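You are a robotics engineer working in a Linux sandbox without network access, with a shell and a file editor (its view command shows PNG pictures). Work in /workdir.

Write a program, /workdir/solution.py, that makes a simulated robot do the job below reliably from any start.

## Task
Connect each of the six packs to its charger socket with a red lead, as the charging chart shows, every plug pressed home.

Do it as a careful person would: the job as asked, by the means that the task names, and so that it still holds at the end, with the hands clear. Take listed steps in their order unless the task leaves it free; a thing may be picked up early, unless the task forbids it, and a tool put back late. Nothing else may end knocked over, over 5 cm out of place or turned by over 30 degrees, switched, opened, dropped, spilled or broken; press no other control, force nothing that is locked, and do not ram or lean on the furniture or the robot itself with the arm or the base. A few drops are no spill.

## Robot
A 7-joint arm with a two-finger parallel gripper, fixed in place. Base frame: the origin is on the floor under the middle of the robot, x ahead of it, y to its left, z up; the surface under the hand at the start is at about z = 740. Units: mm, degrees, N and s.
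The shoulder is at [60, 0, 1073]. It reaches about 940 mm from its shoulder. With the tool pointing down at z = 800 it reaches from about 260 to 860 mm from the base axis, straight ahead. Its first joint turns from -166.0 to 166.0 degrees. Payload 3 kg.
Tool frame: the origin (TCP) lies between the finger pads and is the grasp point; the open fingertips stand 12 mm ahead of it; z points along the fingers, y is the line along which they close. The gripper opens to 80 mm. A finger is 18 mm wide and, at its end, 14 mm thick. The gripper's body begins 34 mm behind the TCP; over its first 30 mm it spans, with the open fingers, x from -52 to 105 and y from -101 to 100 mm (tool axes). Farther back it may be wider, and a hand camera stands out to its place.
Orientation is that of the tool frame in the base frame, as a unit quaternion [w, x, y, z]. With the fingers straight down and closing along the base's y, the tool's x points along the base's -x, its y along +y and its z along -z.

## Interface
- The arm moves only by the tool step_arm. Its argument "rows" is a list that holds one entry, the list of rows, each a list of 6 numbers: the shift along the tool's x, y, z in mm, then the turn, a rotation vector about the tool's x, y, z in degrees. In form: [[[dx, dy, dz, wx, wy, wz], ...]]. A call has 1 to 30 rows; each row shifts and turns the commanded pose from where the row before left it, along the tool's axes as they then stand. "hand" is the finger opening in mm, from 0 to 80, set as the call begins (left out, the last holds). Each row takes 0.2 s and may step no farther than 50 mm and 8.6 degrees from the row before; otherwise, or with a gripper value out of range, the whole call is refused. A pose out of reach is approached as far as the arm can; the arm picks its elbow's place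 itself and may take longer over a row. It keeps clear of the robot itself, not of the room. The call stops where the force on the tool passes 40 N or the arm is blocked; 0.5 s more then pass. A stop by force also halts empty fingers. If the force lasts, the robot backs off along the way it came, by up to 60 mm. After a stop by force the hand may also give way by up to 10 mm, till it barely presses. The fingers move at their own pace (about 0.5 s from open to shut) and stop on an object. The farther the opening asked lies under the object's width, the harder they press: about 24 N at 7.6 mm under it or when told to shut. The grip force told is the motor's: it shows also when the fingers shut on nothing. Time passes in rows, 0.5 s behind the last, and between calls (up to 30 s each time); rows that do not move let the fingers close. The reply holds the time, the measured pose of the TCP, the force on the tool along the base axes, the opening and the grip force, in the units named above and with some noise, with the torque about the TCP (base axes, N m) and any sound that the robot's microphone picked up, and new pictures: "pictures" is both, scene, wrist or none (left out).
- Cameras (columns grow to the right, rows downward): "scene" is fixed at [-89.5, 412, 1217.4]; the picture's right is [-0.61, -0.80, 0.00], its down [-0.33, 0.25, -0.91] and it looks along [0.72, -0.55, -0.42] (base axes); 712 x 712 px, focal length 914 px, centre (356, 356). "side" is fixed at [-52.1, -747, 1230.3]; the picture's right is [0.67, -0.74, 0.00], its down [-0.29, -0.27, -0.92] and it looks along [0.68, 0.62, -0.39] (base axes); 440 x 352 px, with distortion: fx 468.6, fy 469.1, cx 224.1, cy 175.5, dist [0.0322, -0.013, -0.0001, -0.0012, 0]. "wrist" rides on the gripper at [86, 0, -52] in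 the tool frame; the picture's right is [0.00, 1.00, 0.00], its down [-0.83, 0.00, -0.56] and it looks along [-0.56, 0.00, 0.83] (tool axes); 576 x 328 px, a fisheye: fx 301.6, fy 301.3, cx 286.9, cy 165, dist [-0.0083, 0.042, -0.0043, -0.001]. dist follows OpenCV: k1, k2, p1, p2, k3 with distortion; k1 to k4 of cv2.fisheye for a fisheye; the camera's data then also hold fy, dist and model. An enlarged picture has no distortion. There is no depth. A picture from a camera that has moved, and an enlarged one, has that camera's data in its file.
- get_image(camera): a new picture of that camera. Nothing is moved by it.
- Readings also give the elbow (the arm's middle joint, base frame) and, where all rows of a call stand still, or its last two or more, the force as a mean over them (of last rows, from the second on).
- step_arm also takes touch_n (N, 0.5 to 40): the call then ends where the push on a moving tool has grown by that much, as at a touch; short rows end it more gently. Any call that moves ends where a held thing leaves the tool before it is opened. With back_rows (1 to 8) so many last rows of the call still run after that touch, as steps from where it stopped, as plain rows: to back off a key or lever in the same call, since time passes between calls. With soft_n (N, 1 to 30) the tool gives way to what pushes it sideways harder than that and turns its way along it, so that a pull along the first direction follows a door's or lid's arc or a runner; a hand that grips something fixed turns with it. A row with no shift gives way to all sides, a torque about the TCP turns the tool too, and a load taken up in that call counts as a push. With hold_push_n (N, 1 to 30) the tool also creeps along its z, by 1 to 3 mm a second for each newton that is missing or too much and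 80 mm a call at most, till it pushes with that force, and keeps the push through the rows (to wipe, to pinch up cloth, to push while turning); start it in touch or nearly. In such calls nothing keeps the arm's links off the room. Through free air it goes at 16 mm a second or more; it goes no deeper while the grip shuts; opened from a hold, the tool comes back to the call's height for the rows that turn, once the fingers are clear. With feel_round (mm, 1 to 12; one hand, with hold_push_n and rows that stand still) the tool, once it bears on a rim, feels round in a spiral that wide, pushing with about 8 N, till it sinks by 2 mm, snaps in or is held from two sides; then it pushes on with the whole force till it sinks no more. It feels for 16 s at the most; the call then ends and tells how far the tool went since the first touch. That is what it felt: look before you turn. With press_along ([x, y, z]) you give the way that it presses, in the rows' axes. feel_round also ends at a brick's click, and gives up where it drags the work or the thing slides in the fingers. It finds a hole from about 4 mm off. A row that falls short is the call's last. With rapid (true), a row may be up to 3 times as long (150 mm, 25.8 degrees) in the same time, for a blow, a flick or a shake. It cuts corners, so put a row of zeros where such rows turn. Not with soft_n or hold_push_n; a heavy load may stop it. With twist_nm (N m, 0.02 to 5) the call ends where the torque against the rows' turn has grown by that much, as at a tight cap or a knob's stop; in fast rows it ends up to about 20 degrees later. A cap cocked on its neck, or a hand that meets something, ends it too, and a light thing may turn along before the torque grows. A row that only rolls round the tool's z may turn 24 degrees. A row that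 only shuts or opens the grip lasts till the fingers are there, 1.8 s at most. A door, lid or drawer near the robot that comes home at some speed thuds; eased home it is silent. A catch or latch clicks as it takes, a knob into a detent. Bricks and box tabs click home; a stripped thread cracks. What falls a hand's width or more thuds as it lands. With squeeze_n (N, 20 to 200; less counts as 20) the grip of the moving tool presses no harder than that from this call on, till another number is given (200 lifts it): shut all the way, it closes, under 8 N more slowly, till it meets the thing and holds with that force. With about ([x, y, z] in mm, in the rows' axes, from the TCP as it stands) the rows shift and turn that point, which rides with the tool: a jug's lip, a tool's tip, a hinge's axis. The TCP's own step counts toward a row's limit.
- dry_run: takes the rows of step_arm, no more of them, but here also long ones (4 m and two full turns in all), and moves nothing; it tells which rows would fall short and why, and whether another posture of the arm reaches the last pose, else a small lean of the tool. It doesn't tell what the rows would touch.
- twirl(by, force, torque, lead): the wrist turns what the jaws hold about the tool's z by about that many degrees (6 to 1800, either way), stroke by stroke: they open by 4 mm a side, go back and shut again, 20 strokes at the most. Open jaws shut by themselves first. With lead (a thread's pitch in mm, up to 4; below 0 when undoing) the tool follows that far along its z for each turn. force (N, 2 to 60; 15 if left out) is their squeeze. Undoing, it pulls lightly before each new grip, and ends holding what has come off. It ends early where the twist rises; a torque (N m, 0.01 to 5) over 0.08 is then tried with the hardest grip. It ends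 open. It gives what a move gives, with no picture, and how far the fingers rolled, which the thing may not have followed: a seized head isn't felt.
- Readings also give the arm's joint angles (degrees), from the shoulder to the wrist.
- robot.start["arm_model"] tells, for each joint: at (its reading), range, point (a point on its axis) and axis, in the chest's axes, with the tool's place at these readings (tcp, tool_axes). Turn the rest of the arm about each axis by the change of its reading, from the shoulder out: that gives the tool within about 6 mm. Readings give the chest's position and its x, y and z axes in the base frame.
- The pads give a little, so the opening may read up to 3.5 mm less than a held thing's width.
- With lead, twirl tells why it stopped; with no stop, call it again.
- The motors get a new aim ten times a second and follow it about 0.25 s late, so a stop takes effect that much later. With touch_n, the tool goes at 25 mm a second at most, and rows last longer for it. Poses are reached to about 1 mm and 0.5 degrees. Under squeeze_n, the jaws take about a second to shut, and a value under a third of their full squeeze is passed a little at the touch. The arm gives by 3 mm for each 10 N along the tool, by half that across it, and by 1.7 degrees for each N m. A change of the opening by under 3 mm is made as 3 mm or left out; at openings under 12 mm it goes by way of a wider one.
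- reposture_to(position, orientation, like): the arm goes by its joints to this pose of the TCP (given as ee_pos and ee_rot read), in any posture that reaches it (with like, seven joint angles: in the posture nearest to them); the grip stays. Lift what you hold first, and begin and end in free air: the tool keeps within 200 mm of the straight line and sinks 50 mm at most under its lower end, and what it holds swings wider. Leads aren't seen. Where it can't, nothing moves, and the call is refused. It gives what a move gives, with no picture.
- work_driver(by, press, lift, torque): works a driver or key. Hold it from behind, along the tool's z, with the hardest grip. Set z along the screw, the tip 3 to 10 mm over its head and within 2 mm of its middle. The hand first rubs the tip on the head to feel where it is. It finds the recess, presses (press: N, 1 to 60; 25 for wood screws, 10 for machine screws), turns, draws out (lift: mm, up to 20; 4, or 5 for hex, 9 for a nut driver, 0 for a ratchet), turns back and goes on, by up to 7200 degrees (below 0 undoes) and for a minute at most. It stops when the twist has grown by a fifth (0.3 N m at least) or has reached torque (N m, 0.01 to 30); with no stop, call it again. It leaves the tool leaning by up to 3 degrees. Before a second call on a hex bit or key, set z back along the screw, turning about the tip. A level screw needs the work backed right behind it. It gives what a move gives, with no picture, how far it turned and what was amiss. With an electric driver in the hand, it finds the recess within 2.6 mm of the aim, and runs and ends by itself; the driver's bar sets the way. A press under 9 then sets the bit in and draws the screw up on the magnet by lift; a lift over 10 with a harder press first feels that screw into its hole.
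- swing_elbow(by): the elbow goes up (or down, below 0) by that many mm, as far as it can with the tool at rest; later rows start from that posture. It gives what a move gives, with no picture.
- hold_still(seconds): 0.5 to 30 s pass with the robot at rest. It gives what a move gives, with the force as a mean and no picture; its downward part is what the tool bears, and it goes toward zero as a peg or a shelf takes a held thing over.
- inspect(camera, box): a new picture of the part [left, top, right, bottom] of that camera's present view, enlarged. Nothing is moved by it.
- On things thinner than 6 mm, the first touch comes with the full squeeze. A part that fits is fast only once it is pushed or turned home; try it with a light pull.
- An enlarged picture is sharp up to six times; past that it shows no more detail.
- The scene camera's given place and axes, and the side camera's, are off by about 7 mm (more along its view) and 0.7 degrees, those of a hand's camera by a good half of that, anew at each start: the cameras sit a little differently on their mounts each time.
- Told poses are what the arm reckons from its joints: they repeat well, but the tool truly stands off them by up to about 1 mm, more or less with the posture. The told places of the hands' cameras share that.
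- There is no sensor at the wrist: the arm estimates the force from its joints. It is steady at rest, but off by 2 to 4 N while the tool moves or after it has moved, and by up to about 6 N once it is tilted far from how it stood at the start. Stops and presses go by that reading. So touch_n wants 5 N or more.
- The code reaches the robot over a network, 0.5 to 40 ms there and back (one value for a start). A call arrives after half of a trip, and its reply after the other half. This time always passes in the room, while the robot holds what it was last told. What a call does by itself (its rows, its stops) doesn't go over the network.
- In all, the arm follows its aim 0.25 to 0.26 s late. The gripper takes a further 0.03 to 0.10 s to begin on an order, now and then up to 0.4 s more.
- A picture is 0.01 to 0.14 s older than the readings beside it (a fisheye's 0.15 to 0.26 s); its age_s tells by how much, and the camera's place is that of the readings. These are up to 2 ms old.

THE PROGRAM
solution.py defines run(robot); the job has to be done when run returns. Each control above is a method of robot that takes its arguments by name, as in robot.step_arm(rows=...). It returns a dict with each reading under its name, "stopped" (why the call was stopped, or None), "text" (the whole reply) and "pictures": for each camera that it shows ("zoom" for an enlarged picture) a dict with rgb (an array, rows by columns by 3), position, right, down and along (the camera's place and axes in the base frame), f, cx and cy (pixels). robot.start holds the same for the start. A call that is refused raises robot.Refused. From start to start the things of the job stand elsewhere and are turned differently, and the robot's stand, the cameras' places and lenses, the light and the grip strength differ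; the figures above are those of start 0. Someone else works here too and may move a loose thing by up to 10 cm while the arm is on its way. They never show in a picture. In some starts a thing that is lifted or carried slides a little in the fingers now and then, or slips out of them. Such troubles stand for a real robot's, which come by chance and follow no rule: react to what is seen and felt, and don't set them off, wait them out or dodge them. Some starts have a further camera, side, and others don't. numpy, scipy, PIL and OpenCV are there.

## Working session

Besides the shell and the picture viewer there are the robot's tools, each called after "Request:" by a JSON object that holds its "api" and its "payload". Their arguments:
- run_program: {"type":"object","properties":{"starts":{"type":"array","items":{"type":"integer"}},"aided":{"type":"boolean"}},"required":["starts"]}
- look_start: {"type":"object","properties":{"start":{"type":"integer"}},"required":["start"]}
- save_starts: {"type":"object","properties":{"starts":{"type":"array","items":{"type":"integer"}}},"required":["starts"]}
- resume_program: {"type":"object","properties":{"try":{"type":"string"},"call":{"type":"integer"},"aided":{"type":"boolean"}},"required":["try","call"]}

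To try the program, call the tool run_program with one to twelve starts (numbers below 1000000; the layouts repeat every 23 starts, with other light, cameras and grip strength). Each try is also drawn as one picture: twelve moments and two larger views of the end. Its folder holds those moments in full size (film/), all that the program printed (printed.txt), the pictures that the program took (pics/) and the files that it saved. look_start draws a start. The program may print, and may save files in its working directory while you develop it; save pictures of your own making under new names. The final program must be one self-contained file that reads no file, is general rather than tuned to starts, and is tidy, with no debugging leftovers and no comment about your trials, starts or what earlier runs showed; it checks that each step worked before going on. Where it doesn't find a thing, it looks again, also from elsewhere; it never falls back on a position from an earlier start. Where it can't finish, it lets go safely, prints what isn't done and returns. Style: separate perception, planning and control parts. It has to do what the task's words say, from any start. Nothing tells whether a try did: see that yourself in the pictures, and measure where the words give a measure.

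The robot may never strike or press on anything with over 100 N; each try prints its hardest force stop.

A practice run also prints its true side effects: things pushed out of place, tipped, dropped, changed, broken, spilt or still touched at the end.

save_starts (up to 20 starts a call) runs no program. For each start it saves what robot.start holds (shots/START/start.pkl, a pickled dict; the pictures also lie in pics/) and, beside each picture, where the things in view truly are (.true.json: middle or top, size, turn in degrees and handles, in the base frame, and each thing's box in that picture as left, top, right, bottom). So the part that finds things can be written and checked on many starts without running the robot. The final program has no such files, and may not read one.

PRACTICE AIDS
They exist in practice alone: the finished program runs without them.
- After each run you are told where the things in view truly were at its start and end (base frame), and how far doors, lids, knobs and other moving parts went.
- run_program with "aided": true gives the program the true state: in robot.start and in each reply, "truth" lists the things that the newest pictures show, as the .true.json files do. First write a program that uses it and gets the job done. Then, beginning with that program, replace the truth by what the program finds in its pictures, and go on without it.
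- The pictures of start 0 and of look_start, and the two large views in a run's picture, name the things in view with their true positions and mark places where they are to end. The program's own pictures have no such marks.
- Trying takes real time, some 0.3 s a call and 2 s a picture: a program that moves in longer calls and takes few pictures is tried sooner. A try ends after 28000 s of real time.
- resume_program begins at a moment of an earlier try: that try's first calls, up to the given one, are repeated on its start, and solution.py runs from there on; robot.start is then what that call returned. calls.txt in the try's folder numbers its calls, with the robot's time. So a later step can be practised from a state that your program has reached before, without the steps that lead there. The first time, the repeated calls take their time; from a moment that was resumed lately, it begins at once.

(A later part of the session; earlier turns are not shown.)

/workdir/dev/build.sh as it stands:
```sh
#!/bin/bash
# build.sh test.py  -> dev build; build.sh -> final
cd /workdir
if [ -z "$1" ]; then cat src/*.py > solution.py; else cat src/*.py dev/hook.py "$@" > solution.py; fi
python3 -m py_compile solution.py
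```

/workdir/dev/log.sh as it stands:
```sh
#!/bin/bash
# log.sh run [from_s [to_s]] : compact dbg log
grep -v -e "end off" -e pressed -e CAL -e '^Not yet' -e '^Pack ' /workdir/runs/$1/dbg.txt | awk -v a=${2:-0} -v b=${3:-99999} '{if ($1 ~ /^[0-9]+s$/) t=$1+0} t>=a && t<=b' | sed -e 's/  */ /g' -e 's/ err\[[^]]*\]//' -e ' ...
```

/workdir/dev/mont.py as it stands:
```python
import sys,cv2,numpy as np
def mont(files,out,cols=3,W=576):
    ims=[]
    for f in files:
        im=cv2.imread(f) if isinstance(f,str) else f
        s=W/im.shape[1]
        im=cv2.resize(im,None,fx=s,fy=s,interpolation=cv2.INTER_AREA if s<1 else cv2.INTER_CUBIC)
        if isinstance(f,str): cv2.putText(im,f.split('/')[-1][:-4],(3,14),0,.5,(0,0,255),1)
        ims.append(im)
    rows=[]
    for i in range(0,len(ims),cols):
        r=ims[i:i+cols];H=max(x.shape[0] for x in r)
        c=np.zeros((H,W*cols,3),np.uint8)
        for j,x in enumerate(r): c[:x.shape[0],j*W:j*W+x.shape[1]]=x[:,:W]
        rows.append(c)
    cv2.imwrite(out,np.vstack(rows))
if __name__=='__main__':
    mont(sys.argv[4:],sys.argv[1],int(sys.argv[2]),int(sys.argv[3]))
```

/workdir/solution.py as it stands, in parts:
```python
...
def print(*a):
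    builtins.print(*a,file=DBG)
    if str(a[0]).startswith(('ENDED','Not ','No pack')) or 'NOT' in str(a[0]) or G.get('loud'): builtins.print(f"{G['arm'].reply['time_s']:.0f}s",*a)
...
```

```bash
cd /workdir && for s in 264 250 245 124; do echo "== $s"; dev/log.sh 065_start$s; done
```

```text
== 264

44s plug [-68 255 5] h-174 p-1 r1 | 52s pick [-59 256 14 186 12 0] w 16
86s plug [-135 -118 5] h-93 p-1 r0 | 94s pick [-134 -108 15 267 46 0] w 16 d45 d84 d89 d89 pk | 141s PACK 3
158s trace 4 45 [-46 149 21] h115 p41 r0
165s plug [-46 146 17] h125 p52 r-179
172s near off0 [-46 146 16] h125 p52 r-179 | 173s pick [-46 146 31 125 3 0] w 16 d55 d84 d86 d87 pk | 225s CHARGER 5
243s plug [-68 -218 5] h-174 p-1 r-0 | 250s pick [-60 -218 14 185 13 0] w 16
284s plug [-139 89 5] h92 p-0 r180 | 292s pick [-138 79 15 92 46 0] w 16 d43 d82 d88 d85 pk | 339s PACK 4
355s trace 4 44 [-57 -145 23] h-116 p44 r0
363s plug [-54 -143 18] h-116 p57 r21
370s near off0 [-54 -143 18] h-116 p55 r22 | 372s pick [-57 -141 32 226 0 12] w 16 d53 d89 d89 pk | 415s CHARGER 2
430s plug [-144 -161 5] h-58 p-1 r0 | 439s pick [-149 -153 15 289 46 0] w 16 d41 d91 d89 pk | 481s PACK 1
497s trace 4 44 [-76 230 19] h121 p42 r0
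504s plug [-80 228 16] h139 p45 r158
511s near off1 [-79 228 16] h140 p43 r161 | 513s pick [-80 224 30 152 9 -12] w 15 d53 d88 d86 pk | 558s CHARGER 3
574s plug [-34 -296 5] h-179 p-1 r0  | 581s pick [-25 -296 14 180 13 0] w 16
614s plug [-142 90 5] h92 p-1 r179  | 622s pick [-142 80 15 92 46 0] w 16 d45 d82 d91 d88 d88 pk | 672s PACK 6
688s trace 4 44 [-66 -243 22] h-119 p38 r0 
696s plug [-67 -241 18] h-128 p51 r21 
704s near off1 [-66 -241 17] h-128 p49 r20  | 705s pick [-68 -239 32 217 3 12] w 16 d53 d87 d86 pk | 749s CHARGER 4 | 770s pick [176 170 14 269 20 0] w 3
777s DRAGGED [176 170 14 269 20 0] | 796s pick [149 213 12 109 0 0] w 3
804s DRAGGED [149 213 12 109 0 0]
820s plug [-17 210 5] h-149 p-1 r0 | 828s pick [-10 214 14 210 13 0] w 15
858s plug [-142 91 5] h93 p-1 r180 | 865s pick [-141 82 14 93 12 0] w 16
900s plug [-135 -119 5] h-92 p-1 r-178 | 909s pick [-134 -110 15 268 46 0] w 16 d43 d90 d88 d86 pk | 952s PACK 2
968s trace 4 45 [-8 206 16] h88 p49 r0
975s plug [-7 204 17] h83 p50 r-33
981s near off3 [-8 206 15] h90 p36 r-51 | 983s pick [-10 203 31 104 3 -12] w 18 d43 d62 d82 d90 d86 d90 pk | 1048s CHARGER 1
1068s plug [31 323 5] h-170 p-1 r4 | 1076s pick [40 324 14 190 13 0] w 16
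1107s plug [-128 88 5] h90 p-1 r179 | 1114s pick [-128 79 15 89 46 0] w 16 d51 d81 d82 d92 d90 pk | 1167s PACK 5
1184s trace 4 45 [9 -213 19] h-91 p45 r0
1192s plug [11 -211 17] h-85 p54 r-17
1199s near off0 [11 -211 17] h-83 p50 r160 | 1201s pick [13 -210 31 286 1 -12] w 16 d55 d87 d84 pk | 1252s CHARGER 6
1275s CHECK {} 12
END 12 {}
== 250

39s plug [-47 190 6] h-159 p-1 r-1 | 47s pick [-38 193 14 200 13 0] w 15
77s plug [-134 -118 5] h-90 p-1 r0 | 85s pick [-134 -108 15 269 46 0] w 15 d47 d83 d92 d92 pk | 132s PACK 3
152s trace 4 45 [-62 149 19] h122 p40 r0
159s plug [-61 147 17] h127 p49 r161
166s near off3 [-60 146 15] h130 p42 r170 | 168s pick [-62 144 31 141 6 -12] w 16 d58 d80 d86 d86 pk | 218s CHARGER 5
235s plug [-13 -237 5] h-175 p-1 r-1 | 243s pick [-5 -236 14 184 12 0] w 15
275s plug [-144 87 5] h94 p-1 r-180 | 283s pick [-144 77 15 93 46 0] w 15 d39 d82 d90 d90 pk | 330s PACK 4
346s trace 4 44 [-60 -151 23] h-123 p34 r0
353s plug [-58 -148 17] h-124 p50 r16
361s near off0 [-58 -148 17] h-123 p52 r17 | 362s pick [-59 -146 31 221 5 12] w 15 d37 d82 d85 d85 pk | 412s CHARGER 2 | 430s pick [169 184 12 219 0 0] w 3
438s DRAGGED [169 184 12 219 0 0]
452s plug [61 216 5] h-131 p-1 r0 | 460s pick [67 222 14 235 13 0] w 15
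490s plug [-134 -118 5] h-90 p-0 r1 | 498s pick [-134 -108 15 270 46 0] w 15 d39 d92 d92 pk | 539s PACK 1
557s trace 4 45 [110 228 18] h47 p58 r0
564s plug [112 228 19] h48 p54 r-110
579s near off27 [140 236 14] h40 p28 r-130
585s near off18 [153 222 12] h34 p14 r117 | 588s !pick the fingers did not sh
614s trace 4 44 [148 207 17] h18 p42 r0
622s plug [149 209 17] h27 p38 r-124
628s near off4 [147 209 14] h25 p28 r130 | 630s pick [145 207 30 393 17 0] w 9 d27T d40T d95T d93T pk | 697s CHARGER 3 | 722s pick [167 -172 14 91 20 0] w 3
730s DRAGGED [167 -172 14 91 20 0]
745s plug [-12 -201 5] h165 p-1 r0 | 753s pick [-4 -203 14 165 13 0] w 15
787s plug [-130 88 6] h86 p-2 r176 | 794s pick [-131 78 15 86 46 0] w 15 d40 d88 d89 pk | 836s PACK 6
854s trace 4 44 [26 -273 21] h-87 p47 r0
862s plug [28 -273 18] h-89 p52 r-28
869s near off1 [29 -275 18] h-88 p52 r154 | 871s pick [31 -272 32 293 2 -12] w 15 d39 d75 d84 d83 pk | 930s CHARGER 4
948s plug [7 299 5] h-164 p-1 r-0 | 955s pick [16 301 14 196 13 0] w 15
987s plug [-136 -116 5] h-91 p-1 r0 | 995s pick [-136 -107 15 269 46 0] w 15 d41 d89 d89 pk | 1037s PACK 2
1055s trace 4 45 [-70 193 19] h127 p43 r0
1062s plug [-68 191 17] h132 p49 r159
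1069s near off3 [-67 191 15] h135 p42 r164 | 1071s pick [-69 188 31 145 6 -12] w 15 d58 d80 d87 d87 pk | 1119s CHARGER 1
1134s plug [3 -317 5] h-177 p0 r-10  | 1142s pick [11 -317 14 182 11 0] w 15
1175s plug [-143 90 5] h93 p-1 r179  | 1183s pick [-143 80 15 93 46 0] w 15 d44 d86 d86 pk | 1224s PACK 5
1241s trace 4 44 [-64 -193 21] h-119 p42 r0 
1249s plug [-65 -190 17] h-129 p51 r19 
1258s near off0 [-65 -191 17] h-127 p52 r21  | 1260s pick [-66 -188 31 217 3 12] w 15 d38 d76 d85 d84 pk | 1307s CHARGER 6
1334s CHECK {} 12
END 12 {}
== 245

45s plug [-71 237 5] h-172 p-1 r1 | 52s pick [-63 238 14 188 13 0] w 15
87s plug [-136 -117 5] h-92 p-1 r-1 | 95s pick [-135 -107 15 268 46 0] w 15 d41 d90 d90 pk | 136s PACK 3
152s trace 4 45 [-56 149 18] h117 p45 r0
159s plug [-56 146 17] h124 p51 r163
167s near off2 [-55 146 16] h127 p47 r164 | 168s pick [-57 144 31 138 4 -12] w 16 d43 d83 d87 d87 d88 pk | 222s CHARGER 5
240s plug [-88 -222 5] h-174 p-1 r-1 | 247s pick [-79 -222 14 185 13 0] w 15
282s plug [-142 88 5] h92 p-2 r-179 | 289s pick [-142 79 15 92 46 0] w 15 d42 d87 d87 pk | 329s PACK 4
346s trace 4 44 [-31 -146 21] h-106 p46 r0
354s plug [-31 -146 18] h-109 p53 r21
362s near off0 [-31 -146 17] h-110 p51 r20 | 363s pick [-34 -144 31 228 1 12] w 15 d51 d86 d86 pk | 407s CHARGER 2 | 428s pick [71 173 14 263 20 0] w 3
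436s DRAGGED [71 173 14 263 20 0]
448s plug [-52 202 5] h-156 p-1 r-1 | 456s pick [-44 205 14 203 13 0] w 15
487s plug [-145 86 5] h98 p-1 r-176 | 494s STOP pick g stopped in row 2: the force on the tool p[-144 78 14 98 13 -0] [-0 1 -0] 15.8 | 496s pick [-144 78 14 97 13 0] w 15
531s plug [-135 -116 5] h-90 p-1 r180 | 539s pick [-135 -107 15 269 46 0] w 15 d40 d91 d91 pk | 581s PACK 1
600s trace 4 45 [88 257 18] h67 p52 r0
607s plug [91 255 19] h58 p54 r54
614s near off2 [92 254 17] h63 p46 r-115 | 616s pick [86 256 32 92 0 -12] w 9 d47T d79T d86T d84T pk | 680s CHARGER 3
701s plug [26 -230 5] h177 p-2 r-1 | 709s pick [34 -230 14 176 13 0] w 15
743s plug [-134 89 5] h90 p-1 r-178 | 752s pick [-134 81 14 89 12 0] w 15
788s plug [-133 -116 6] h-91 p2 r-179 | 797s pick [-133 -107 15 268 46 0] w 16 d51 d79 d90 d90 pk | 844s PACK 2
863s trace 4 43 [-40 199 20] h119 p48 r0
870s plug [-35 199 17] h102 p55 r1
876s near off1 [-34 198 16] h102 p51 r-175 | 878s pick [-35 200 31 103 0 0] w 15 d52 d87 d86 pk | 922s CHARGER 1
938s plug [-6 -308 5] h-177 p-1 r-0  | 946s pick [1 -307 14 182 13 0] w 15
981s plug [-146 91 5] h93 p-1 r-178  | 988s pick [-146 82 15 93 46 0] w 15 d41 d86 d86 pk | 1031s PACK 6
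1047s trace 4 45 [-59 -245 17] h-119 p48 r0 
1055s plug [-59 -243 18] h-124 p53 r18 
1063s near off1 [-59 -242 17] h-125 p51 r17  | 1065s pick [-61 -241 32 220 1 12] w 15 d41 d79 d86 d87 pk | 1114s CHARGER 4
1137s plug [-47 323 5] h-179 p-1 r1 | 1145s pick [-38 323 14 181 13 0] w 15
1176s plug [-127 90 5] h89 p-1 r-179 | 1183s pick [-128 81 15 88 46 0] w 15 d42 d89 d89 pk | 1225s PACK 5
1241s trace 4 45 [-0 -211 19] h-105 p46 r0
1249s plug [3 -209 17] h-91 p55 r-17
1256s near off1 [2 -209 17] h-91 p52 r160 | 1258s pick [5 -209 31 281 0 -12] w 16 d42 d84 d88 d88 pk | 1314s CHARGER 6
1338s CHECK {} 12
END 12 {}
== 124

40s plug [-70 208 6] h-162 p-1 r-0 | 49s pick [-62 210 14 197 13 0] w 16
81s plug [-135 -118 6] h-92 p-1 r-0 | 90s pick [-135 -108 15 267 46 0] w 16 d48 d50 d87 d83 pk | 139s PACK 3
155s trace 4 45 [-67 140 19] h125 p43 r0
162s plug [-67 138 18] h132 p51 r161
170s near off2 [-66 137 17] h133 p47 r161 | 172s pick [-68 135 32 145 3 -12] w 16 d54 d82 d87 d88 pk | 222s CHARGER 5
238s plug [25 -249 6] h-180 p-1 r-0 | 246s pick [34 -249 14 180 13 0] w 16
279s plug [-144 88 6] h92 p-0 r-175 | 287s pick [-143 78 15 92 46 0] w 16 d40 d90 d90 pk | 328s PACK 4
344s trace 4 45 [-63 -145 15] h-123 p52 r0
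351s plug [-64 -144 18] h-128 p51 r18
358s near off1 [-62 -143 17] h-129 p48 r17 | 360s pick [-65 -141 31 218 4 12] w 16 d39 d75 d85 d85 pk | 412s CHARGER 2
430s plug [235 135 5] h-15 p-1 r178 | 437s pick [227 137 14 356 12 0] w 15
473s plug [-133 -120 6] h-90 p0 r-178 | 481s pick [-133 -111 15 269 46 0] w 16 d41 d86 d86 pk | 523s PACK 1
539s trace 4 45 [-19 264 15] h118 p41 r0
546s plug [-15 262 17] h104 p50 r10
553s near off3 [-15 261 15] h104 p43 r8 | 555s pick [-15 261 31 101 5 0] w 16 d39 d77 d86 d86 pk | 616s CHARGER 3 | 635s pick [147 -195 12 120 0 0] w 3
643s DRAGGED [147 -195 12 120 0 0]
659s plug [28 -210 6] h163 p-2 r-0 | 666s pick [27 -209 12 168 1 0] w 16
701s plug [-117 105 6] h79 p-1 r179 | 709s pick [-119 95 15 79 46 0] w 16 d40 d91 d90 pk | 752s PACK 6
768s trace 4 44 [98 -273 22] h-77 p39 r0
777s plug [101 -270 19] h-66 p48 r-57
785s near off0 [102 -270 18] h-64 p51 r-55 | 787s pick [98 -270 33 274 5 12] w 9 d41T d79T d35T d110T d103T d25T d118T d108T d80T d79T d107T d112T d110T d105T d94T d94T pk | 939s CHARGER 4 c5:0.6/4
956s plug [97 328 6] h158 p-2 r1 | 964s pick [105 324 14 157 13 0] w 16
999s plug [-137 -119 5] h-92 p-1 r1 | 1008s pick [-136 -109 15 267 46 0] w 16 d41 d75 d90 d90 pk | 1057s PACK 2 c5:0.6/4
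1073s trace 4 45 [-67 194 19] h124 p39 r0
1080s plug [-66 191 17] h129 p49 r158
1088s near off0 [-67 191 17] h128 p50 r160 | 1090s pick [-67 189 31 143 6 -12] w 16 d39 d71 d84 d83 pk | 1139s CHARGER 1 c1:0.6/4 c5:0.6/4
1155s plug [15 -329 5] h-173 p-1 r-11  | 1163s pick [23 -328 14 186 12 0] w 16
1198s plug [-145 89 6] h92 p-0 r-175  | 1206s pick [-144 79 15 92 46 0] w 16 d41 d88 d85 pk | 1247s PACK 5 c1:0.6/4
1264s trace 4 44 [-69 -192 22] h-119 p40 r0 
1271s plug [-70 -189 18] h-131 p52 r22 
1279s near off2 [-69 -188 16] h-133 p46 r22  | 1281s pick [-71 -186 32 215 3 12] w 16 d39 d83 d88 d88 pk | 1330s CHARGER 6 c1:0.6/4
1352s CHECK {} 12 c1:0.6/4
END 12 {} c1:0.6/4
```

```bash
cd /workdir; nproc; uptime; for r in runs/065* runs/062* runs/059*; do echo $r $(ls -l --time-style=+%H:%M:%S $r/film.png | awk '{print $6}') $(ls -l --time-style=+%H:%M:%S $r/printed.txt | awk '{print $6}') $(ls $r/pics | wc -l); done; ls -ld --time-style=+%H:%M:%S runs/06[0-4]*
```

```text
2
 07:09:48 up 20:55,  0 users,  load average: 0.06, 0.05, 0.06
runs/065_start124 00:00:00 07:07:37 472
runs/065_start245 00:00:00 07:06:13 438
runs/065_start250 00:00:00 07:05:28 452
runs/065_start264 00:00:00 07:01:49 426
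runs/062_start231 00:00:00 04:39:56 296
runs/062_start233 00:00:00 04:40:19 308
runs/062_start240 00:00:00 04:41:24 328
runs/062_start242 00:00:00 04:39:40 294
runs/062_start244 00:00:00 04:38:48 294
runs/062_start245 00:00:00 04:42:38 342
runs/062_start247 00:00:00 04:40:51 298
runs/062_start248 00:00:00 04:39:18 300
runs/062_start250 00:00:00 05:19:27 768
runs/062_start251 00:00:00 04:39:03 282
runs/062_start252 00:00:00 04:39:15 288
runs/062_start264 00:00:00 05:16:48 748
runs/059_start139 00:00:00 02:06:48 488
runs/059_start141 00:00:00 02:02:33 438
runs/059_start148 00:00:00 02:08:00 512
runs/059_start149 00:00:00 02:07:43 480
runs/059_start150 00:00:00 02:06:10 446
runs/059_start152 00:00:00 02:03:07 432
runs/059_start153 00:00:00 02:05:22 460
runs/059_start155 00:00:00 02:02:24 424
runs/059_start156 00:00:00 02:08:00 492
runs/059_start158 00:00:00 02:02:40 444
runs/059_start159 00:00:00 02:03:01 444
runs/059_start160 00:00:00 02:00:03 408
drwxr-xr-x 4 agent agent 4096 03:09:16 runs/060_start162
drwxr-xr-x 4 agent agent 4096 03:12:25 runs/060_start164
drwxr-xr-x 4 agent agent 4096 03:08:05 runs/060_start168
drwxr-xr-x 4 agent agent 4096 03:11:46 runs/060_start181
drwxr-xr-x 4 agent agent 4096 03:58:18 runs/061_start207
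drwxr-xr-x 4 agent agent 4096 03:56:21 runs/061_start209
drwxr-xr-x 4 agent agent 4096 03:57:21 runs/061_start211
drwxr-xr-x 4 agent agent 4096 03:58:46 runs/061_start212
drwxr-xr-x 4 agent agent 4096 03:52:57 runs/061_start213
drwxr-xr-x 4 agent agent 4096 03:56:03 runs/061_start214
drwxr-xr-x 4 agent agent 4096 04:01:13 runs/061_start215
drwxr-xr-x 4 agent agent 4096 03:55:20 runs/061_start216
drwxr-xr-x 4 agent agent 4096 03:58:30 runs/061_start218
drwxr-xr-x 4 agent agent 4096 03:57:55 runs/061_start220
drwxr-xr-x 4 agent agent 4096 04:03:36 runs/061_start223
drwxr-xr-x 4 agent agent 4096 03:56:22 runs/061_start226
drwxr-xr-x 4 agent agent 4096 04:40:28 runs/062_start231
drwxr-xr-x 4 agent agent 4096 04:40:52 runs/062_start233
drwxr-xr-x 4 agent agent 4096 04:41:54 runs/062_start240
drwxr-xr-x 4 agent agent 4096 04:40:12 runs/062_start242
drwxr-xr-x 4 agent agent 4096 04:39:19 runs/062_start244
drwxr-xr-x 4 agent agent 4096 04:43:08 runs/062_start245
drwxr-xr-x 4 agent agent 4096 04:41:24 runs/062_start247
drwxr-xr-x 4 agent agent 4096 04:39:49 runs/062_start248
drwxr-xr-x 4 agent agent 4096 05:21:08 runs/062_start250
drwxr-xr-x 4 agent agent 4096 04:39:38 runs/062_start251
drwxr-xr-x 4 agent agent 4096 04:39:48 runs/062_start252
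drwxr-xr-x 4 agent agent 4096 05:18:32 runs/062_start264
drwxr-xr-x 4 agent agent 4096 05:35:05 runs/063_start108
drwxr-xr-x 4 agent agent 4096 05:36:08 runs/063_start115
drwxr-xr-x 4 agent agent 4096 05:34:34 runs/063_start117
drwxr-xr-x 4 agent agent 4096 05:34:05 runs/063_start124
drwxr-xr-x 4 agent agent 4096 05:38:46 runs/063_start130
drwxr-xr-x 4 agent agent 4096 05:34:09 runs/063_start148
drwxr-xr-x 4 agent agent 4096 05:39:03 runs/063_start250
drwxr-xr-x 4 agent agent 4096 05:34:38 runs/063_start264
drwxr-xr-x 4 agent agent 4096 05:50:05 runs/064_start117
drwxr-xr-x 4 agent agent 4096 05:48:36 runs/064_start124
drwxr-xr-x 4 agent agent 4096 05:48:02 runs/064_start130
drwxr-xr-x 4 agent agent 4096 05:47:46 runs/064_start264
```

```bash
cd /workdir && dev/build.sh && md5sum solution.py && awk 'length>120' solution.py | wc -l && python3 -m pyflakes solution.py 2>&1 | head; python3 - <<'E'
import ast,re
s=open('/workdir/solution.py').read()
t=ast.parse(s)
names=[]
for n in ast.walk(t):
    if isinstance(n,(ast.FunctionDef,ast.ClassDef)): names.append(n.name)
for n in t.body:
    if isinstance(n,ast.Assign):
        for x in n.targets:
            for y in ast.walk(x):
                if isinstance(y,ast.Name): names.append(y.id)
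    if isinstance(n,(ast.Import,ast.ImportFrom)):
        for a in n.names: names.append((a.asname or a.name).split('.')[0])
print([n for n in names if len(re.findall(r'\b'+n+r'\b',s))<2])
# unused args
for n in ast.walk(t):
    if isinstance(n,ast.FunctionDef):
        used={x.id for x in ast.walk(n) if isinstance(x,ast.Name)}
        u=[a.arg for a in n.args.args if a.arg not in used and a.arg!='self']
        if u: print(n.name,u)
E
grep -n -i -E 'open\(|pickle|truth|debug|\brun [0-9]|start [0-9]|trial' solution.py; sed -n 1,75p solution.py
```

```text
831589c3e5f23babee9d6bbcc31999d3  solution.py
0
python3.13: No module named pyflakes
[]
"""Connect six battery packs to their charger sockets, as the charging chart shows.

The plugs lie flat and the sockets face up.  So each lead is first laid out in
front of the packs.  There one plug is gripped steeply, swivelled upright in the
fingers with its tip on the table, measured in the hand and pressed into a pack.
The cable is then traced to its other plug, which goes into the charger likewise.

Lengths are in mm and angles in degrees.  After the survey everything is told in
the station frame: origin on the table under the middle of the row of pack
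sockets, x towards the charger, y to the left, z up.  A tool pose is a position,
a heading (the way the tool's x, and so its camera, points), a tilt (by which
the fingers point towards the heading) and a lean (to the side).
"""
import itertools
from collections import Counter
from contextlib import suppress
from dataclasses import dataclass, replace

import cv2
import numpy as np
from scipy import ndimage
from scipy.optimize import least_squares, linear_sum_assignment
from scipy.spatial.distance import cdist
from scipy.spatial.transform import Rotation

# ---------------------------------------------------------------------------
# Shapes of the things and of the hand
# ---------------------------------------------------------------------------

TABLE_GUESS = 740.0
PITCH = 50.0
ROW_GAP = 97.3
PACK_TOP = 33.0
CHARGER_TOP = 51.0
PACK_FRONT = -17.0
CHARGER_BACK = 165.0
SOCKET_RIM = (16.1, 8.8)
# Lowest and highest corners of the packs, their strap, their plate, the charger, its feet and the chart.
STATION_BOXES = [((PACK_FRONT, -146, 0), (57, 146, PACK_TOP)), ((21, -160, 0), (31, 160, 40)),
                 ((-26, -163, 0), (66, 163, 4)), ((76, -153, 0), (CHARGER_BACK, 153, CHARGER_TOP)),
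                 ((108, -178, 0), (137, 178, 7)), ((275, -700, 0), (500, 400, 0.5))]
SOLID_BOXES = [STATION_BOXES[0], STATION_BOXES[3]]
WORK_REACH = (330.0, 520.0)

# A plug's frame has its origin at the tip, x out of the nose and y across the width.
# Its parts: from x, to x, width, thickness, chamfer of the +y side, radius of the edges.
PLUG_PARTS = ((-9.0, 0.0, 13.6, 6.6, 1.4, 1.0),
              (-19.0, -7.1, 15.7, 7.4, 1.9, 0.0),
              (-32.2, -16.5, 16.8, 9.6, 0.0, 1.2))
PLUG_LENGTH, PLUG_WIDTH, PLUG_THICKNESS = 32.2, 17.0, 10.0
BOOT_END, BOOT_RADIUS = 38.7, 3.9
CABLE_RADIUS = 2.4
CABLE_LENGTH = 218.0
STRIDE = 5.0
SPAN = 0.69  # how far a cable reaches with ease, as a share of its length
GRIP_BEHIND_TIP = 24.5
SEATED_GRIP = 29.0  # how far behind its tip a plug that is in a socket is gripped
HOME_DEPTH = 8.3

CAMERA_AT = np.array([86.0, 0.0, -52.0])
CAMERA_ALONG = np.array([-0.562, 0.0, 0.827])
SHOULDER = np.array([60.0, 0.0, 1073.0])
TRAVEL_HEIGHT = 175.0
LAY_OUT_X = -135.0
STEEPEST_TILT = 46.0
GIVE = 0.35  # mm by which the arm gives for each newton
MOST_STEPS = 45
UP = np.array([0.0, 0.0, 1.0])


class Trouble(Exception):
    """A step did not work."""


# ---------------------------------------------------------------------------
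```

```bash
cd /workdir && cp solution.py /tmp/solution_066.py && rm -rf /tmp/src_066 && cp -r src /tmp/src_066 && md5sum solution.py
```

```text
831589c3e5f23babee9d6bbcc31999d3  solution.py
```

Request:
{"api": "run_program", "payload": {"starts": [287,296,291,285,276,279]}}

```text
start 287: the program ran to its end; ended at 1543 s after 1037 calls; force stops 2, the hardest at 40 N; side effects: none; picture: runs/066_start287/film.png
truly, at the start (base frame, mm): charging lead middle [698.0, 171.0, 746.0]; yellow plug middle [786.0, 124.0, 745.0], turned -107.0 degrees; yellow plug middle [589.0, 186.0, 745.0], turned -107.0 degrees; charging lead middle [603.0, 273.0, 743.0]; yellow plug middle [706.0, 284.0, 745.0], turned -84.0 degrees; yellow plug middle [501.0, 262.0, 745.0], turned -84.0 degrees; charging lead middle [706.0, 337.0, 743.0]; yellow plug middle [809.0, 345.0, 745.0], turned -85.0 degrees; yellow plug middle [604.0, 328.0, 745.0], turned -85.0 degrees; charging lead middle [604.0, -200.0, 744.0]; yellow plug middle [706.0, -188.0, 746.0], turned -83.0 degrees; yellow plug middle [500.0, -212.0, 745.0], turned -84.0 degrees; charging lead middle [663.0, -227.0, 744.0]; yellow plug middle [766.0, -231.0, 745.0], turned -92.0 degrees; yellow plug middle [559.0, -216.0, 746.0], turned -97.0 degrees; charging lead middle [638.0, -289.0, 743.0]
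truly, at the end (base frame, mm): charging lead middle [633.0, 90.0, 830.0]; yellow plug middle [569.0, 82.0, 784.0], turned -180.0 degrees; yellow plug middle [667.0, 133.0, 802.0], turned -180.0 degrees; charging lead middle [632.0, -12.0, 825.0]; yellow plug middle [666.0, -68.0, 802.0], turned -179.0 degrees; yellow plug middle [569.0, 32.0, 784.0], turned 1.0 degrees; charging lead middle [618.0, -88.0, 841.0]; yellow plug middle [569.0, -68.0, 784.0], turned -1.0 degrees; yellow plug middle [666.0, -118.0, 802.0], turned 0.0 degrees; charging lead middle [635.0, 24.0, 825.0]; yellow plug middle [570.0, -17.0, 784.0], turned -1.0 degrees; yellow plug middle [667.0, 81.0, 802.0], turned 180.0 degrees; charging lead middle [631.0, 88.0, 833.0]; yellow plug middle [569.0, 132.0, 784.0], turned 2.0 degrees; yellow plug middle [667.0, 32.0, 802.0], turned -179.0 degrees; charging lead middle [629.0, -77.0, 834.0]
Pack 1 from the left, charger socket 3: connected.
Pack 2 from the left, charger socket 1: connected.
Pack 3 from the left, charger socket 5: connected.
Pack 4 from the left, charger socket 2: connected.
Pack 5 from the left, charger socket 6: connected.
Pack 6 from the left, charger socket 4: connected.

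start 296: the program ran to its end; ended at 2724 s after 1916 calls; force stops 2, the hardest at 49 N; side effects: none; picture: runs/066_start296/film.png
truly, at the start (base frame, mm): charging lead middle [703.0, 227.0, 743.0]; yellow plug middle [802.0, 255.0, 745.0], turned -74.0 degrees; yellow plug middle [604.0, 198.0, 745.0], turned -74.0 degrees; charging lead middle [569.0, 234.0, 743.0]; yellow plug middle [665.0, 270.0, 745.0], turned -70.0 degrees; yellow plug middle [472.0, 198.0, 745.0], turned -70.0 degrees; charging lead middle [626.0, 335.0, 743.0]; yellow plug middle [725.0, 365.0, 745.0], turned -73.0 degrees; yellow plug middle [528.0, 306.0, 745.0], turned -73.0 degrees; charging lead middle [637.0, -166.0, 743.0]; yellow plug middle [730.0, -129.0, 745.0], turned -76.0 degrees; yellow plug middle [530.0, -179.0, 745.0], turned -76.0 degrees; charging lead middle [608.0, -223.0, 743.0]; yellow plug middle [710.0, -215.0, 745.0], turned -85.0 degrees; yellow plug middle [505.0, -231.0, 745.0], turned -85.0 degrees; charging lead middle [625.0, -307.0, 743.0]
truly, at the end (base frame, mm): charging lead middle [570.0, 89.0, 832.0]; yellow plug middle [616.0, 33.0, 802.0], turned 180.0 degrees; yellow plug middle [519.0, 132.0, 784.0], turned 2.0 degrees; charging lead middle [585.0, -9.0, 824.0]; yellow plug middle [616.0, -68.0, 802.0], turned -180.0 degrees; yellow plug middle [519.0, 32.0, 784.0], turned 1.0 degrees; charging lead middle [567.0, 97.0, 842.0]; yellow plug middle [616.0, 132.0, 802.0], turned 0.0 degrees; yellow plug middle [519.0, 82.0, 784.0], turned 0.0 degrees; charging lead middle [583.0, 18.0, 833.0]; yellow plug middle [519.0, -18.0, 784.0], turned 0.0 degrees; yellow plug middle [617.0, 82.0, 802.0], turned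 -180.0 degrees; charging lead middle [619.0, 14.0, 817.0]; yellow plug middle [518.0, 13.0, 786.0], turned -71.0 degrees; yellow plug middle [679.0, 62.0, 808.0], turned 137.0 degrees; charging lead middle [579.0, -78.0, 835.0]
Not yet: the fingers did not shut on what they were meant to.
Not yet: no loose lead is found.
Not yet: no loose lead is found.
Not yet: a plug is not seen clearly where it was.
Not yet: no loose lead is found.
Not yet: no loose lead is found.
Not yet: no loose lead is found.
Not yet: no loose lead is found.
Not yet: no loose lead is found.
Not yet: no loose lead is found.
Not yet: no loose lead is found.
Not yet: no loose lead is found.
Not yet: no loose lead is found.
Not yet: no loose lead is found.
Not yet: no loose lead is found.
Not yet: no loose lead is found.
Not yet: no loose lead is found.
Not yet: no loose lead is found.
Not yet: no loose lead is found.
Not yet: no loose lead is found.
Not yet: no loose lead is found.
Not yet: no loose lead is found.
Not yet: no loose lead is found.
Not yet: no loose lead is found.
Not yet: no loose lead is found.
Not yet: no loose lead is found.
Not yet: no loose lead is found.
Not yet: no loose lead is found.
Not yet: no loose lead is found.
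Not yet: no loose lead is found.
Not yet: no loose lead is found.
Not yet: no loose lead is found.
Pack 1 from the left, charger socket 3: connected.
Pack 2 from the left, charger socket 1: connected.
Pack 3 from the left, charger socket 5: connected.
Pack 4 from the left, charger socket 2: connected.
Pack 5 from the left, charger socket 6: NOT connected.
Pack 6 from the left, charger socket 4: connected.

start 291: the program ran to its end; ended at 1364 s after 918 calls; force stops 4, the hardest at 40 N; side effects: none; picture: runs/066_start291/film.png
truly, at the start (base frame, mm): charging lead middle [603.0, 139.0, 743.0]; yellow plug middle [699.0, 120.0, 745.0], turned -93.0 degrees; yellow plug middle [494.0, 132.0, 745.0], turned -93.0 degrees; charging lead middle [550.0, 210.0, 743.0]; yellow plug middle [651.0, 226.0, 745.0], turned -81.0 degrees; yellow plug middle [448.0, 195.0, 745.0], turned -81.0 degrees; charging lead middle [575.0, 283.0, 743.0]; yellow plug middle [678.0, 286.0, 745.0], turned -89.0 degrees; yellow plug middle [472.0, 281.0, 745.0], turned -89.0 degrees; charging lead middle [534.0, -256.0, 747.0]; yellow plug middle [635.0, -246.0, 745.0], turned -84.0 degrees; yellow plug middle [430.0, -266.0, 745.0], turned -84.0 degrees; charging lead middle [648.0, -279.0, 751.0]; yellow plug middle [751.0, -285.0, 745.0], turned -93.0 degrees; yellow plug middle [545.0, -273.0, 745.0], turned -93.0 degrees; charging lead middle [615.0, -346.0, 743.0]
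truly, at the end (base frame, mm): charging lead middle [581.0, 36.0, 828.0]; yellow plug middle [616.0, -18.0, 802.0], turned -179.0 degrees; yellow plug middle [519.0, 82.0, 784.0], turned 1.0 degrees; charging lead middle [581.0, -62.0, 826.0]; yellow plug middle [617.0, -118.0, 802.0], turned -179.0 degrees; yellow plug middle [519.0, -18.0, 784.0], turned 1.0 degrees; charging lead middle [568.0, -139.0, 841.0]; yellow plug middle [519.0, -118.0, 784.0], turned 0.0 degrees; yellow plug middle [617.0, -168.0, 802.0], turned 0.0 degrees; charging lead middle [585.0, -28.0, 827.0]; yellow plug middle [519.0, -68.0, 784.0], turned 0.0 degrees; yellow plug middle [617.0, 32.0, 802.0], turned -180.0 degrees; charging lead middle [570.0, 51.0, 845.0]; yellow plug middle [616.0, 82.0, 802.0], turned 0.0 degrees; yellow plug middle [519.0, 32.0, 784.0], turned 0.0 degrees; charging lead middle [579.0, -127.0, 833.0]
Pack 1 from the left, charger socket 3: connected.
Pack 2 from the left, charger socket 1: connected.
Pack 3 from the left, charger socket 5: connected.
Pack 4 from the left, charger socket 2: connected.
Pack 5 from the left, charger socket 6: connected.
Pack 6 from the left, charger socket 4: connected.

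start 285: the program ran to its end; ended at 1396 s after 954 calls; force stops 0; side effects: none; picture: runs/066_start285/film.png
truly, at the start (base frame, mm): charging lead middle [748.0, 78.0, 743.0]; yellow plug middle [855.0, 43.0, 745.0], turned -105.0 degrees; yellow plug middle [656.0, 97.0, 745.0], turned -104.0 degrees; charging lead middle [646.0, 146.0, 743.0]; yellow plug middle [745.0, 176.0, 745.0], turned -74.0 degrees; yellow plug middle [548.0, 115.0, 745.0], turned -72.0 degrees; charging lead middle [812.0, 195.0, 743.0]; yellow plug middle [905.0, 153.0, 745.0], turned -115.0 degrees; yellow plug middle [717.0, 235.0, 745.0], turned -112.0 degrees; charging lead middle [780.0, -274.0, 744.0]; yellow plug middle [873.0, -239.0, 745.0], turned -83.0 degrees; charging lead middle [748.0, -341.0, 743.0]; yellow plug middle [851.0, -341.0, 745.0], turned -90.0 degrees; yellow plug middle [645.0, -342.0, 745.0], turned -90.0 degrees; charging lead middle [745.0, -395.0, 743.0]; yellow plug middle [848.0, -394.0, 745.0], turned -89.0 degrees
truly, at the end (base frame, mm): charging lead middle [657.0, 6.0, 842.0]; yellow plug middle [717.0, 32.0, 802.0], turned -1.0 degrees; yellow plug middle [619.0, -18.0, 784.0], turned 0.0 degrees; charging lead middle [681.0, -113.0, 828.0]; yellow plug middle [716.0, -169.0, 802.0], turned -179.0 degrees; yellow plug middle [619.0, -68.0, 784.0], turned 1.0 degrees; charging lead middle [683.0, -9.0, 830.0]; yellow plug middle [717.0, -68.0, 802.0], turned -180.0 degrees; yellow plug middle [619.0, 32.0, 784.0], turned 0.0 degrees; charging lead middle [674.0, -167.0, 825.0]; yellow plug middle [619.0, -218.0, 784.0], turned 1.0 degrees; yellow plug middle [716.0, -118.0, 803.0], turned -180.0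 degrees; charging lead middle [685.0, -77.0, 828.0]; yellow plug middle [620.0, -118.0, 784.0], turned -1.0 degrees; yellow plug middle [716.0, -18.0, 802.0], turned 179.0 degrees; charging lead middle [667.0, -184.0, 844.0]
Pack 1 from the left, charger socket 3: connected.
Pack 2 from the left, charger socket 1: connected.
Pack 3 from the left, charger socket 5: connected.
Pack 4 from the left, charger socket 2: connected.
Pack 5 from the left, charger socket 6: connected.
Pack 6 from the left, charger socket 4: connected.

start 276: the program ran to its end; ended at 1318 s after 899 calls; force stops 0; side effects: none; picture: runs/066_start276/film.png
truly, at the start (base frame, mm): charging lead middle [659.0, 33.0, 754.0]; yellow plug middle [756.0, 3.0, 745.0], turned -104.0 degrees; yellow plug middle [556.0, 52.0, 745.0], turned -104.0 degrees; charging lead middle [640.0, 85.0, 743.0]; yellow plug middle [741.0, 65.0, 745.0], turned -101.0 degrees; yellow plug middle [539.0, 105.0, 745.0], turned -101.0 degrees; charging lead middle [550.0, 155.0, 743.0]; yellow plug middle [652.0, 168.0, 745.0], turned -83.0 degrees; yellow plug middle [447.0, 143.0, 745.0], turned -83.0 degrees; charging lead middle [697.0, -328.0, 744.0]; yellow plug middle [799.0, -318.0, 745.0], turned -85.0 degrees; yellow plug middle [594.0, -335.0, 745.0], turned -85.0 degrees; charging lead middle [562.0, -371.0, 743.0]; yellow plug middle [660.0, -405.0, 745.0], turned -109.0 degrees; yellow plug middle [465.0, -336.0, 745.0], turned -109.0 degrees; charging lead middle [629.0, -461.0, 743.0]
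truly, at the end (base frame, mm): charging lead middle [587.0, -154.0, 829.0]; yellow plug middle [617.0, -217.0, 802.0], turned -180.0 degrees; yellow plug middle [519.0, -118.0, 784.0], turned 1.0 degrees; charging lead middle [583.0, -59.0, 830.0]; yellow plug middle [519.0, -18.0, 784.0], turned -179.0 degrees; yellow plug middle [616.0, -118.0, 802.0], turned 1.0 degrees; charging lead middle [570.0, -54.0, 841.0]; yellow plug middle [617.0, -18.0, 802.0], turned 0.0 degrees; yellow plug middle [519.0, -68.0, 784.0], turned 0.0 degrees; charging lead middle [581.0, -227.0, 833.0]; yellow plug middle [519.0, -268.0, 784.0], turned -1.0 degrees; yellow plug middle [616.0, -168.0, 802.0], turned -180.0 degrees; charging lead middle [583.0, -127.0, 826.0]; yellow plug middle [616.0, -68.0, 802.0], turned 0.0 degrees; yellow plug middle [519.0, -168.0, 784.0], turned -180.0 degrees; charging lead middle [566.0, -234.0, 843.0]
Pack 1 from the left, charger socket 3: connected.
Pack 2 from the left, charger socket 1: connected.
Pack 3 from the left, charger socket 5: connected.
Pack 4 from the left, charger socket 2: connected.
Pack 5 from the left, charger socket 6: connected.
Pack 6 from the left, charger socket 4: connected.

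start 279: the program ran to its end; ended at 1336 s after 918 calls; force stops 0; side effects: none; picture: runs/066_start279/film.png
truly, at the start (base frame, mm): charging lead middle [692.0, 113.0, 743.0]; yellow plug middle [581.0, 140.0, 745.0], turned -120.0 degrees; charging lead middle [669.0, 202.0, 743.0]; yellow plug middle [772.0, 202.0, 745.0], turned -90.0 degrees; yellow plug middle [566.0, 202.0, 745.0], turned -90.0 degrees; charging lead middle [713.0, 289.0, 743.0]; yellow plug middle [815.0, 300.0, 745.0], turned -84.0 degrees; yellow plug middle [610.0, 278.0, 745.0], turned -84.0 degrees; charging lead middle [598.0, -237.0, 746.0]; yellow plug middle [695.0, -254.0, 745.0], turned -105.0 degrees; yellow plug middle [496.0, -201.0, 745.0], turned -105.0 degrees; charging lead middle [658.0, -258.0, 743.0]; yellow plug middle [761.0, -268.0, 745.0], turned -96.0 degrees; yellow plug middle [556.0, -248.0, 745.0], turned -96.0 degrees; charging lead middle [688.0, -320.0, 743.0]; yellow plug middle [791.0, -321.0, 745.0], turned -91.0 degrees
truly, at the end (base frame, mm): charging lead middle [612.0, 67.0, 821.0]; yellow plug middle [569.0, 31.0, 784.0], turned -179.0 degrees; yellow plug middle [667.0, 82.0, 802.0], turned 0.0 degrees; charging lead middle [632.0, -60.0, 828.0]; yellow plug middle [666.0, -118.0, 802.0], turned -180.0 degrees; yellow plug middle [569.0, -18.0, 784.0], turned 1.0 degrees; charging lead middle [634.0, 45.0, 829.0]; yellow plug middle [666.0, -18.0, 802.0], turned 180.0 degrees; yellow plug middle [569.0, 82.0, 784.0], turned 1.0 degrees; charging lead middle [633.0, -23.0, 826.0]; yellow plug middle [667.0, 31.0, 802.0], turned -1.0 degrees; yellow plug middle [569.0, -68.0, 784.0], turned 179.0 degrees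; charging lead middle [629.0, -127.0, 834.0]; yellow plug middle [569.0, -168.0, 784.0], turned 0.0 degrees; yellow plug middle [666.0, -68.0, 802.0], turned -180.0 degrees; charging lead middle [617.0, -134.0, 844.0]
Pack 1 from the left, charger socket 3: connected.
Pack 2 from the left, charger socket 1: connected.
Pack 3 from the left, charger socket 5: connected.
Pack 4 from the left, charger socket 2: connected.
Pack 5 from the left, charger socket 6: connected.
Pack 6 from the left, charger socket 4: connected.
```

```bash
cd /workdir && md5sum solution.py && for r in runs/066*; do echo $r $(ls -l --time-style=+%H:%M:%S $r/printed.txt | awk '{print $6}') $(ls $r/pics | wc -l); done; cat dev/pics.py; python3 dev/pics.py 066_start296 | head -c 6000
```

```text
831589c3e5f23babee9d6bbcc31999d3  solution.py
runs/066_start276 07:42:59 306
runs/066_start279 07:43:15 310
runs/066_start285 07:43:41 316
runs/066_start287 07:51:32 340
runs/066_start291 07:43:40 310
runs/066_start296 08:09:29 902
"""pics.py run [t0 t1] : list ; pics.py -m cols W run:t,t,.. : montage (plain runs without logs)"""
import sys,glob,os,json,numpy as np,cv2
sys.path.insert(0,'/workdir/dev')
from mont import mont
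def pics(run):
    d=f'/workdir/runs/{run}'
    fs=sorted(glob.glob(d+'/pics/*_zoom.png'),key=lambda f:int(os.path.basename(f).split('_')[0]))
    calls=[l.split() for l in open(d+'/calls.txt') if 'inspect' in l]
    return [(int(c[0]),float(c[1]),f,json.load(open(f[:-3]+'json'))) for c,f in zip(calls,fs)]
def kind(j):
    f=j['f'];return {}.get(0) or ('W' if f<430 else 'V' if f<650 else 'c' if f<800 else 'n' if f<1000 else 'h' if abs(j['cy']-287)>100 else 'p')
if __name__=='__main__':
    if sys.argv[1]=='-m':
        ims=[]
        for spec in sys.argv[4:]:
            run,ts=spec.split(':');P=pics(run)
            for t in ts.split(','):
                n,tt,f,j=min(P,key=lambda p:abs(p[1]-float(t)));im=cv2.imread(f)
                cv2.putText(im,f"{run.split('start')[-1]} {tt:.0f}",(3,28),0,1,(255,0,0),2);ims.append(im)
        mont(ims,'/workdir/v/a.png',int(sys.argv[2]),int(sys.argv[3]))
    else:
        a,b=(float(x) for x in sys.argv[2:4]) if len(sys.argv)>2 else (0,1e9)
        print(' '.join(f"{t:.0f}{kind(j)}" for n,t,f,j in pics(sys.argv[1]) if a<=t<=b))
2W 4V 7V 9V 16V 18V 20V 26W 28W 32W 35p 39p 70W 74p 77p 90h 98h 105h 113h 141W 145W 148W 151W 155p 158p 166c 171h 180h 186h 197h 224W 228W 232p 236p 270W 273p 276p 288h 297h 303h 311h 337W 341W 344W 347W 352p 355p 363c 368h 376h 382h 393h 421W 425W 447W 451W 455p 458p 490W 493p 496p 509h 518h 526h 554W 558W 561W 564W 568p 571p 574p 583c 597W 600W 603W 606W 610p 613p 620c 636h 644h 650h 664h 666h 668h 670h 705V 707V 710V 712V 716V 718V 724W 728W 752W 756W 760p 763p 798W 801p 805p 817h 826h 834h 842h 870W 873W 876W 880W 884p 888p 894c 908h 917h 927h 955W 959W 963p 966p 1004W 1007p 1011p 1022h 1031h 1038h 1044h 1052h 1080W 1084W 1087W 1090W 1094p 1098p 1105c 1111h 1119h 1126h 1132h 1143h 1170W 1174W 1177p 1180p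 1214W 1218p 1221p 1234h 1243h 1249h 1258h 1286W 1289W 1293W 1296W 1299p 1303p 1310c 1316h 1324h 1330h 1338h 1366W 1370W 1374W 1378W 1383W 1387W 1391W 1396W 1402W 1408W 1411W 1415W 1420W 1425W 1429W 1432W 1438W 1443W 1449W 1453W 1457W 1462W 1466W 1471W 1474p 1477p 1480p 1483p 1488p 1494W 1497W 1501W 1506W 1511W 1516W 1519W 1525W 1531W 1538W 1542W 1546W 1551W 1556W 1560W 1564W 1569W 1575W 1581W 1584W 1589W 1594W 1598W 1603W 1606W 1611W 1617W 1623W 1627W 1631W 1636W 1641W 1645W 1649W 1654W 1660W 1666W 1670W 1674W 1679W 1684W 1688W 1692W 1697W 1703W 1709W 1712W 1716W 1721W 1726W 1730W 1734W 1739W 1745W 1752W 1755W 1760W 1764W 1769W 1773W 1777W 1782W 1789W 1795W 1798W 1802W 1807W 1812W 1816W 1820W 1825W 1831W 1838W 1842W 1846W 1851W 1856W 1860W 1864W 1869W 1875W 1882W 1886W 1890W 1895W 1899W 1904W 1907W 1913W 1919W 1925W 1929W 1933W 1938W 1943W 1947W 1951W 1956W 1962W 1969W 1973W 1977W 1982W 1986W 1991W 1994W 2000W 2006W 2012W 2016W 2020W 2024W 2029W 2034W 2037W 2042W 2048W 2055W 2059W 2063W 2068W 2072W 2077W 2080W 2086W 2091W 2097W 2101W 2105W 2110W 2114W 2119W 2122W 2128W 2134W 2141W 2145W 2149W 2154W 2158W 2163W 2167W 2172W 2178W 2184W 2188W 2192W 2197W 2201W 2206W 2210W 2215W 2221W 2227W 2231W 2235W 2240W 2244W 2249W 2253W 2258W 2264W 2271W 2275W 2279W 2284W 2288W 2293W 2296W 2301W 2307W 2313W 2317W 2321W 2326W 2331W 2335W 2339W 2344W 2350W 2357W 2361W 2365W 2370W 2375W 2379W 2383W 2388W 2394W 2400W 2404W 2408W 2413W 2417W 2422W 2425W 2431W 2436W 2443W 2447W 2451W 2456W 2461W 2465W 2469W 2474W 2480W 2486W 2490W 2494W 2499W 2504W 2508W 2511W 2517W 2523W 2530W 2533W 2537W 2542W 2547W 2551W 2555W 2560W 2566W 2572W 2576W 2580W 2585W 2590W 2594W 2598W 2603W 2609W 2616W 2620W 2624W 2629W 2634W 2638W 2642W 2647W 2653W 2659W 2663W 2667W 2672W 2677W 2681W 2685W 2690W 2696W 2705V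 2707V 2710V 2712V 2716V 2718V
```

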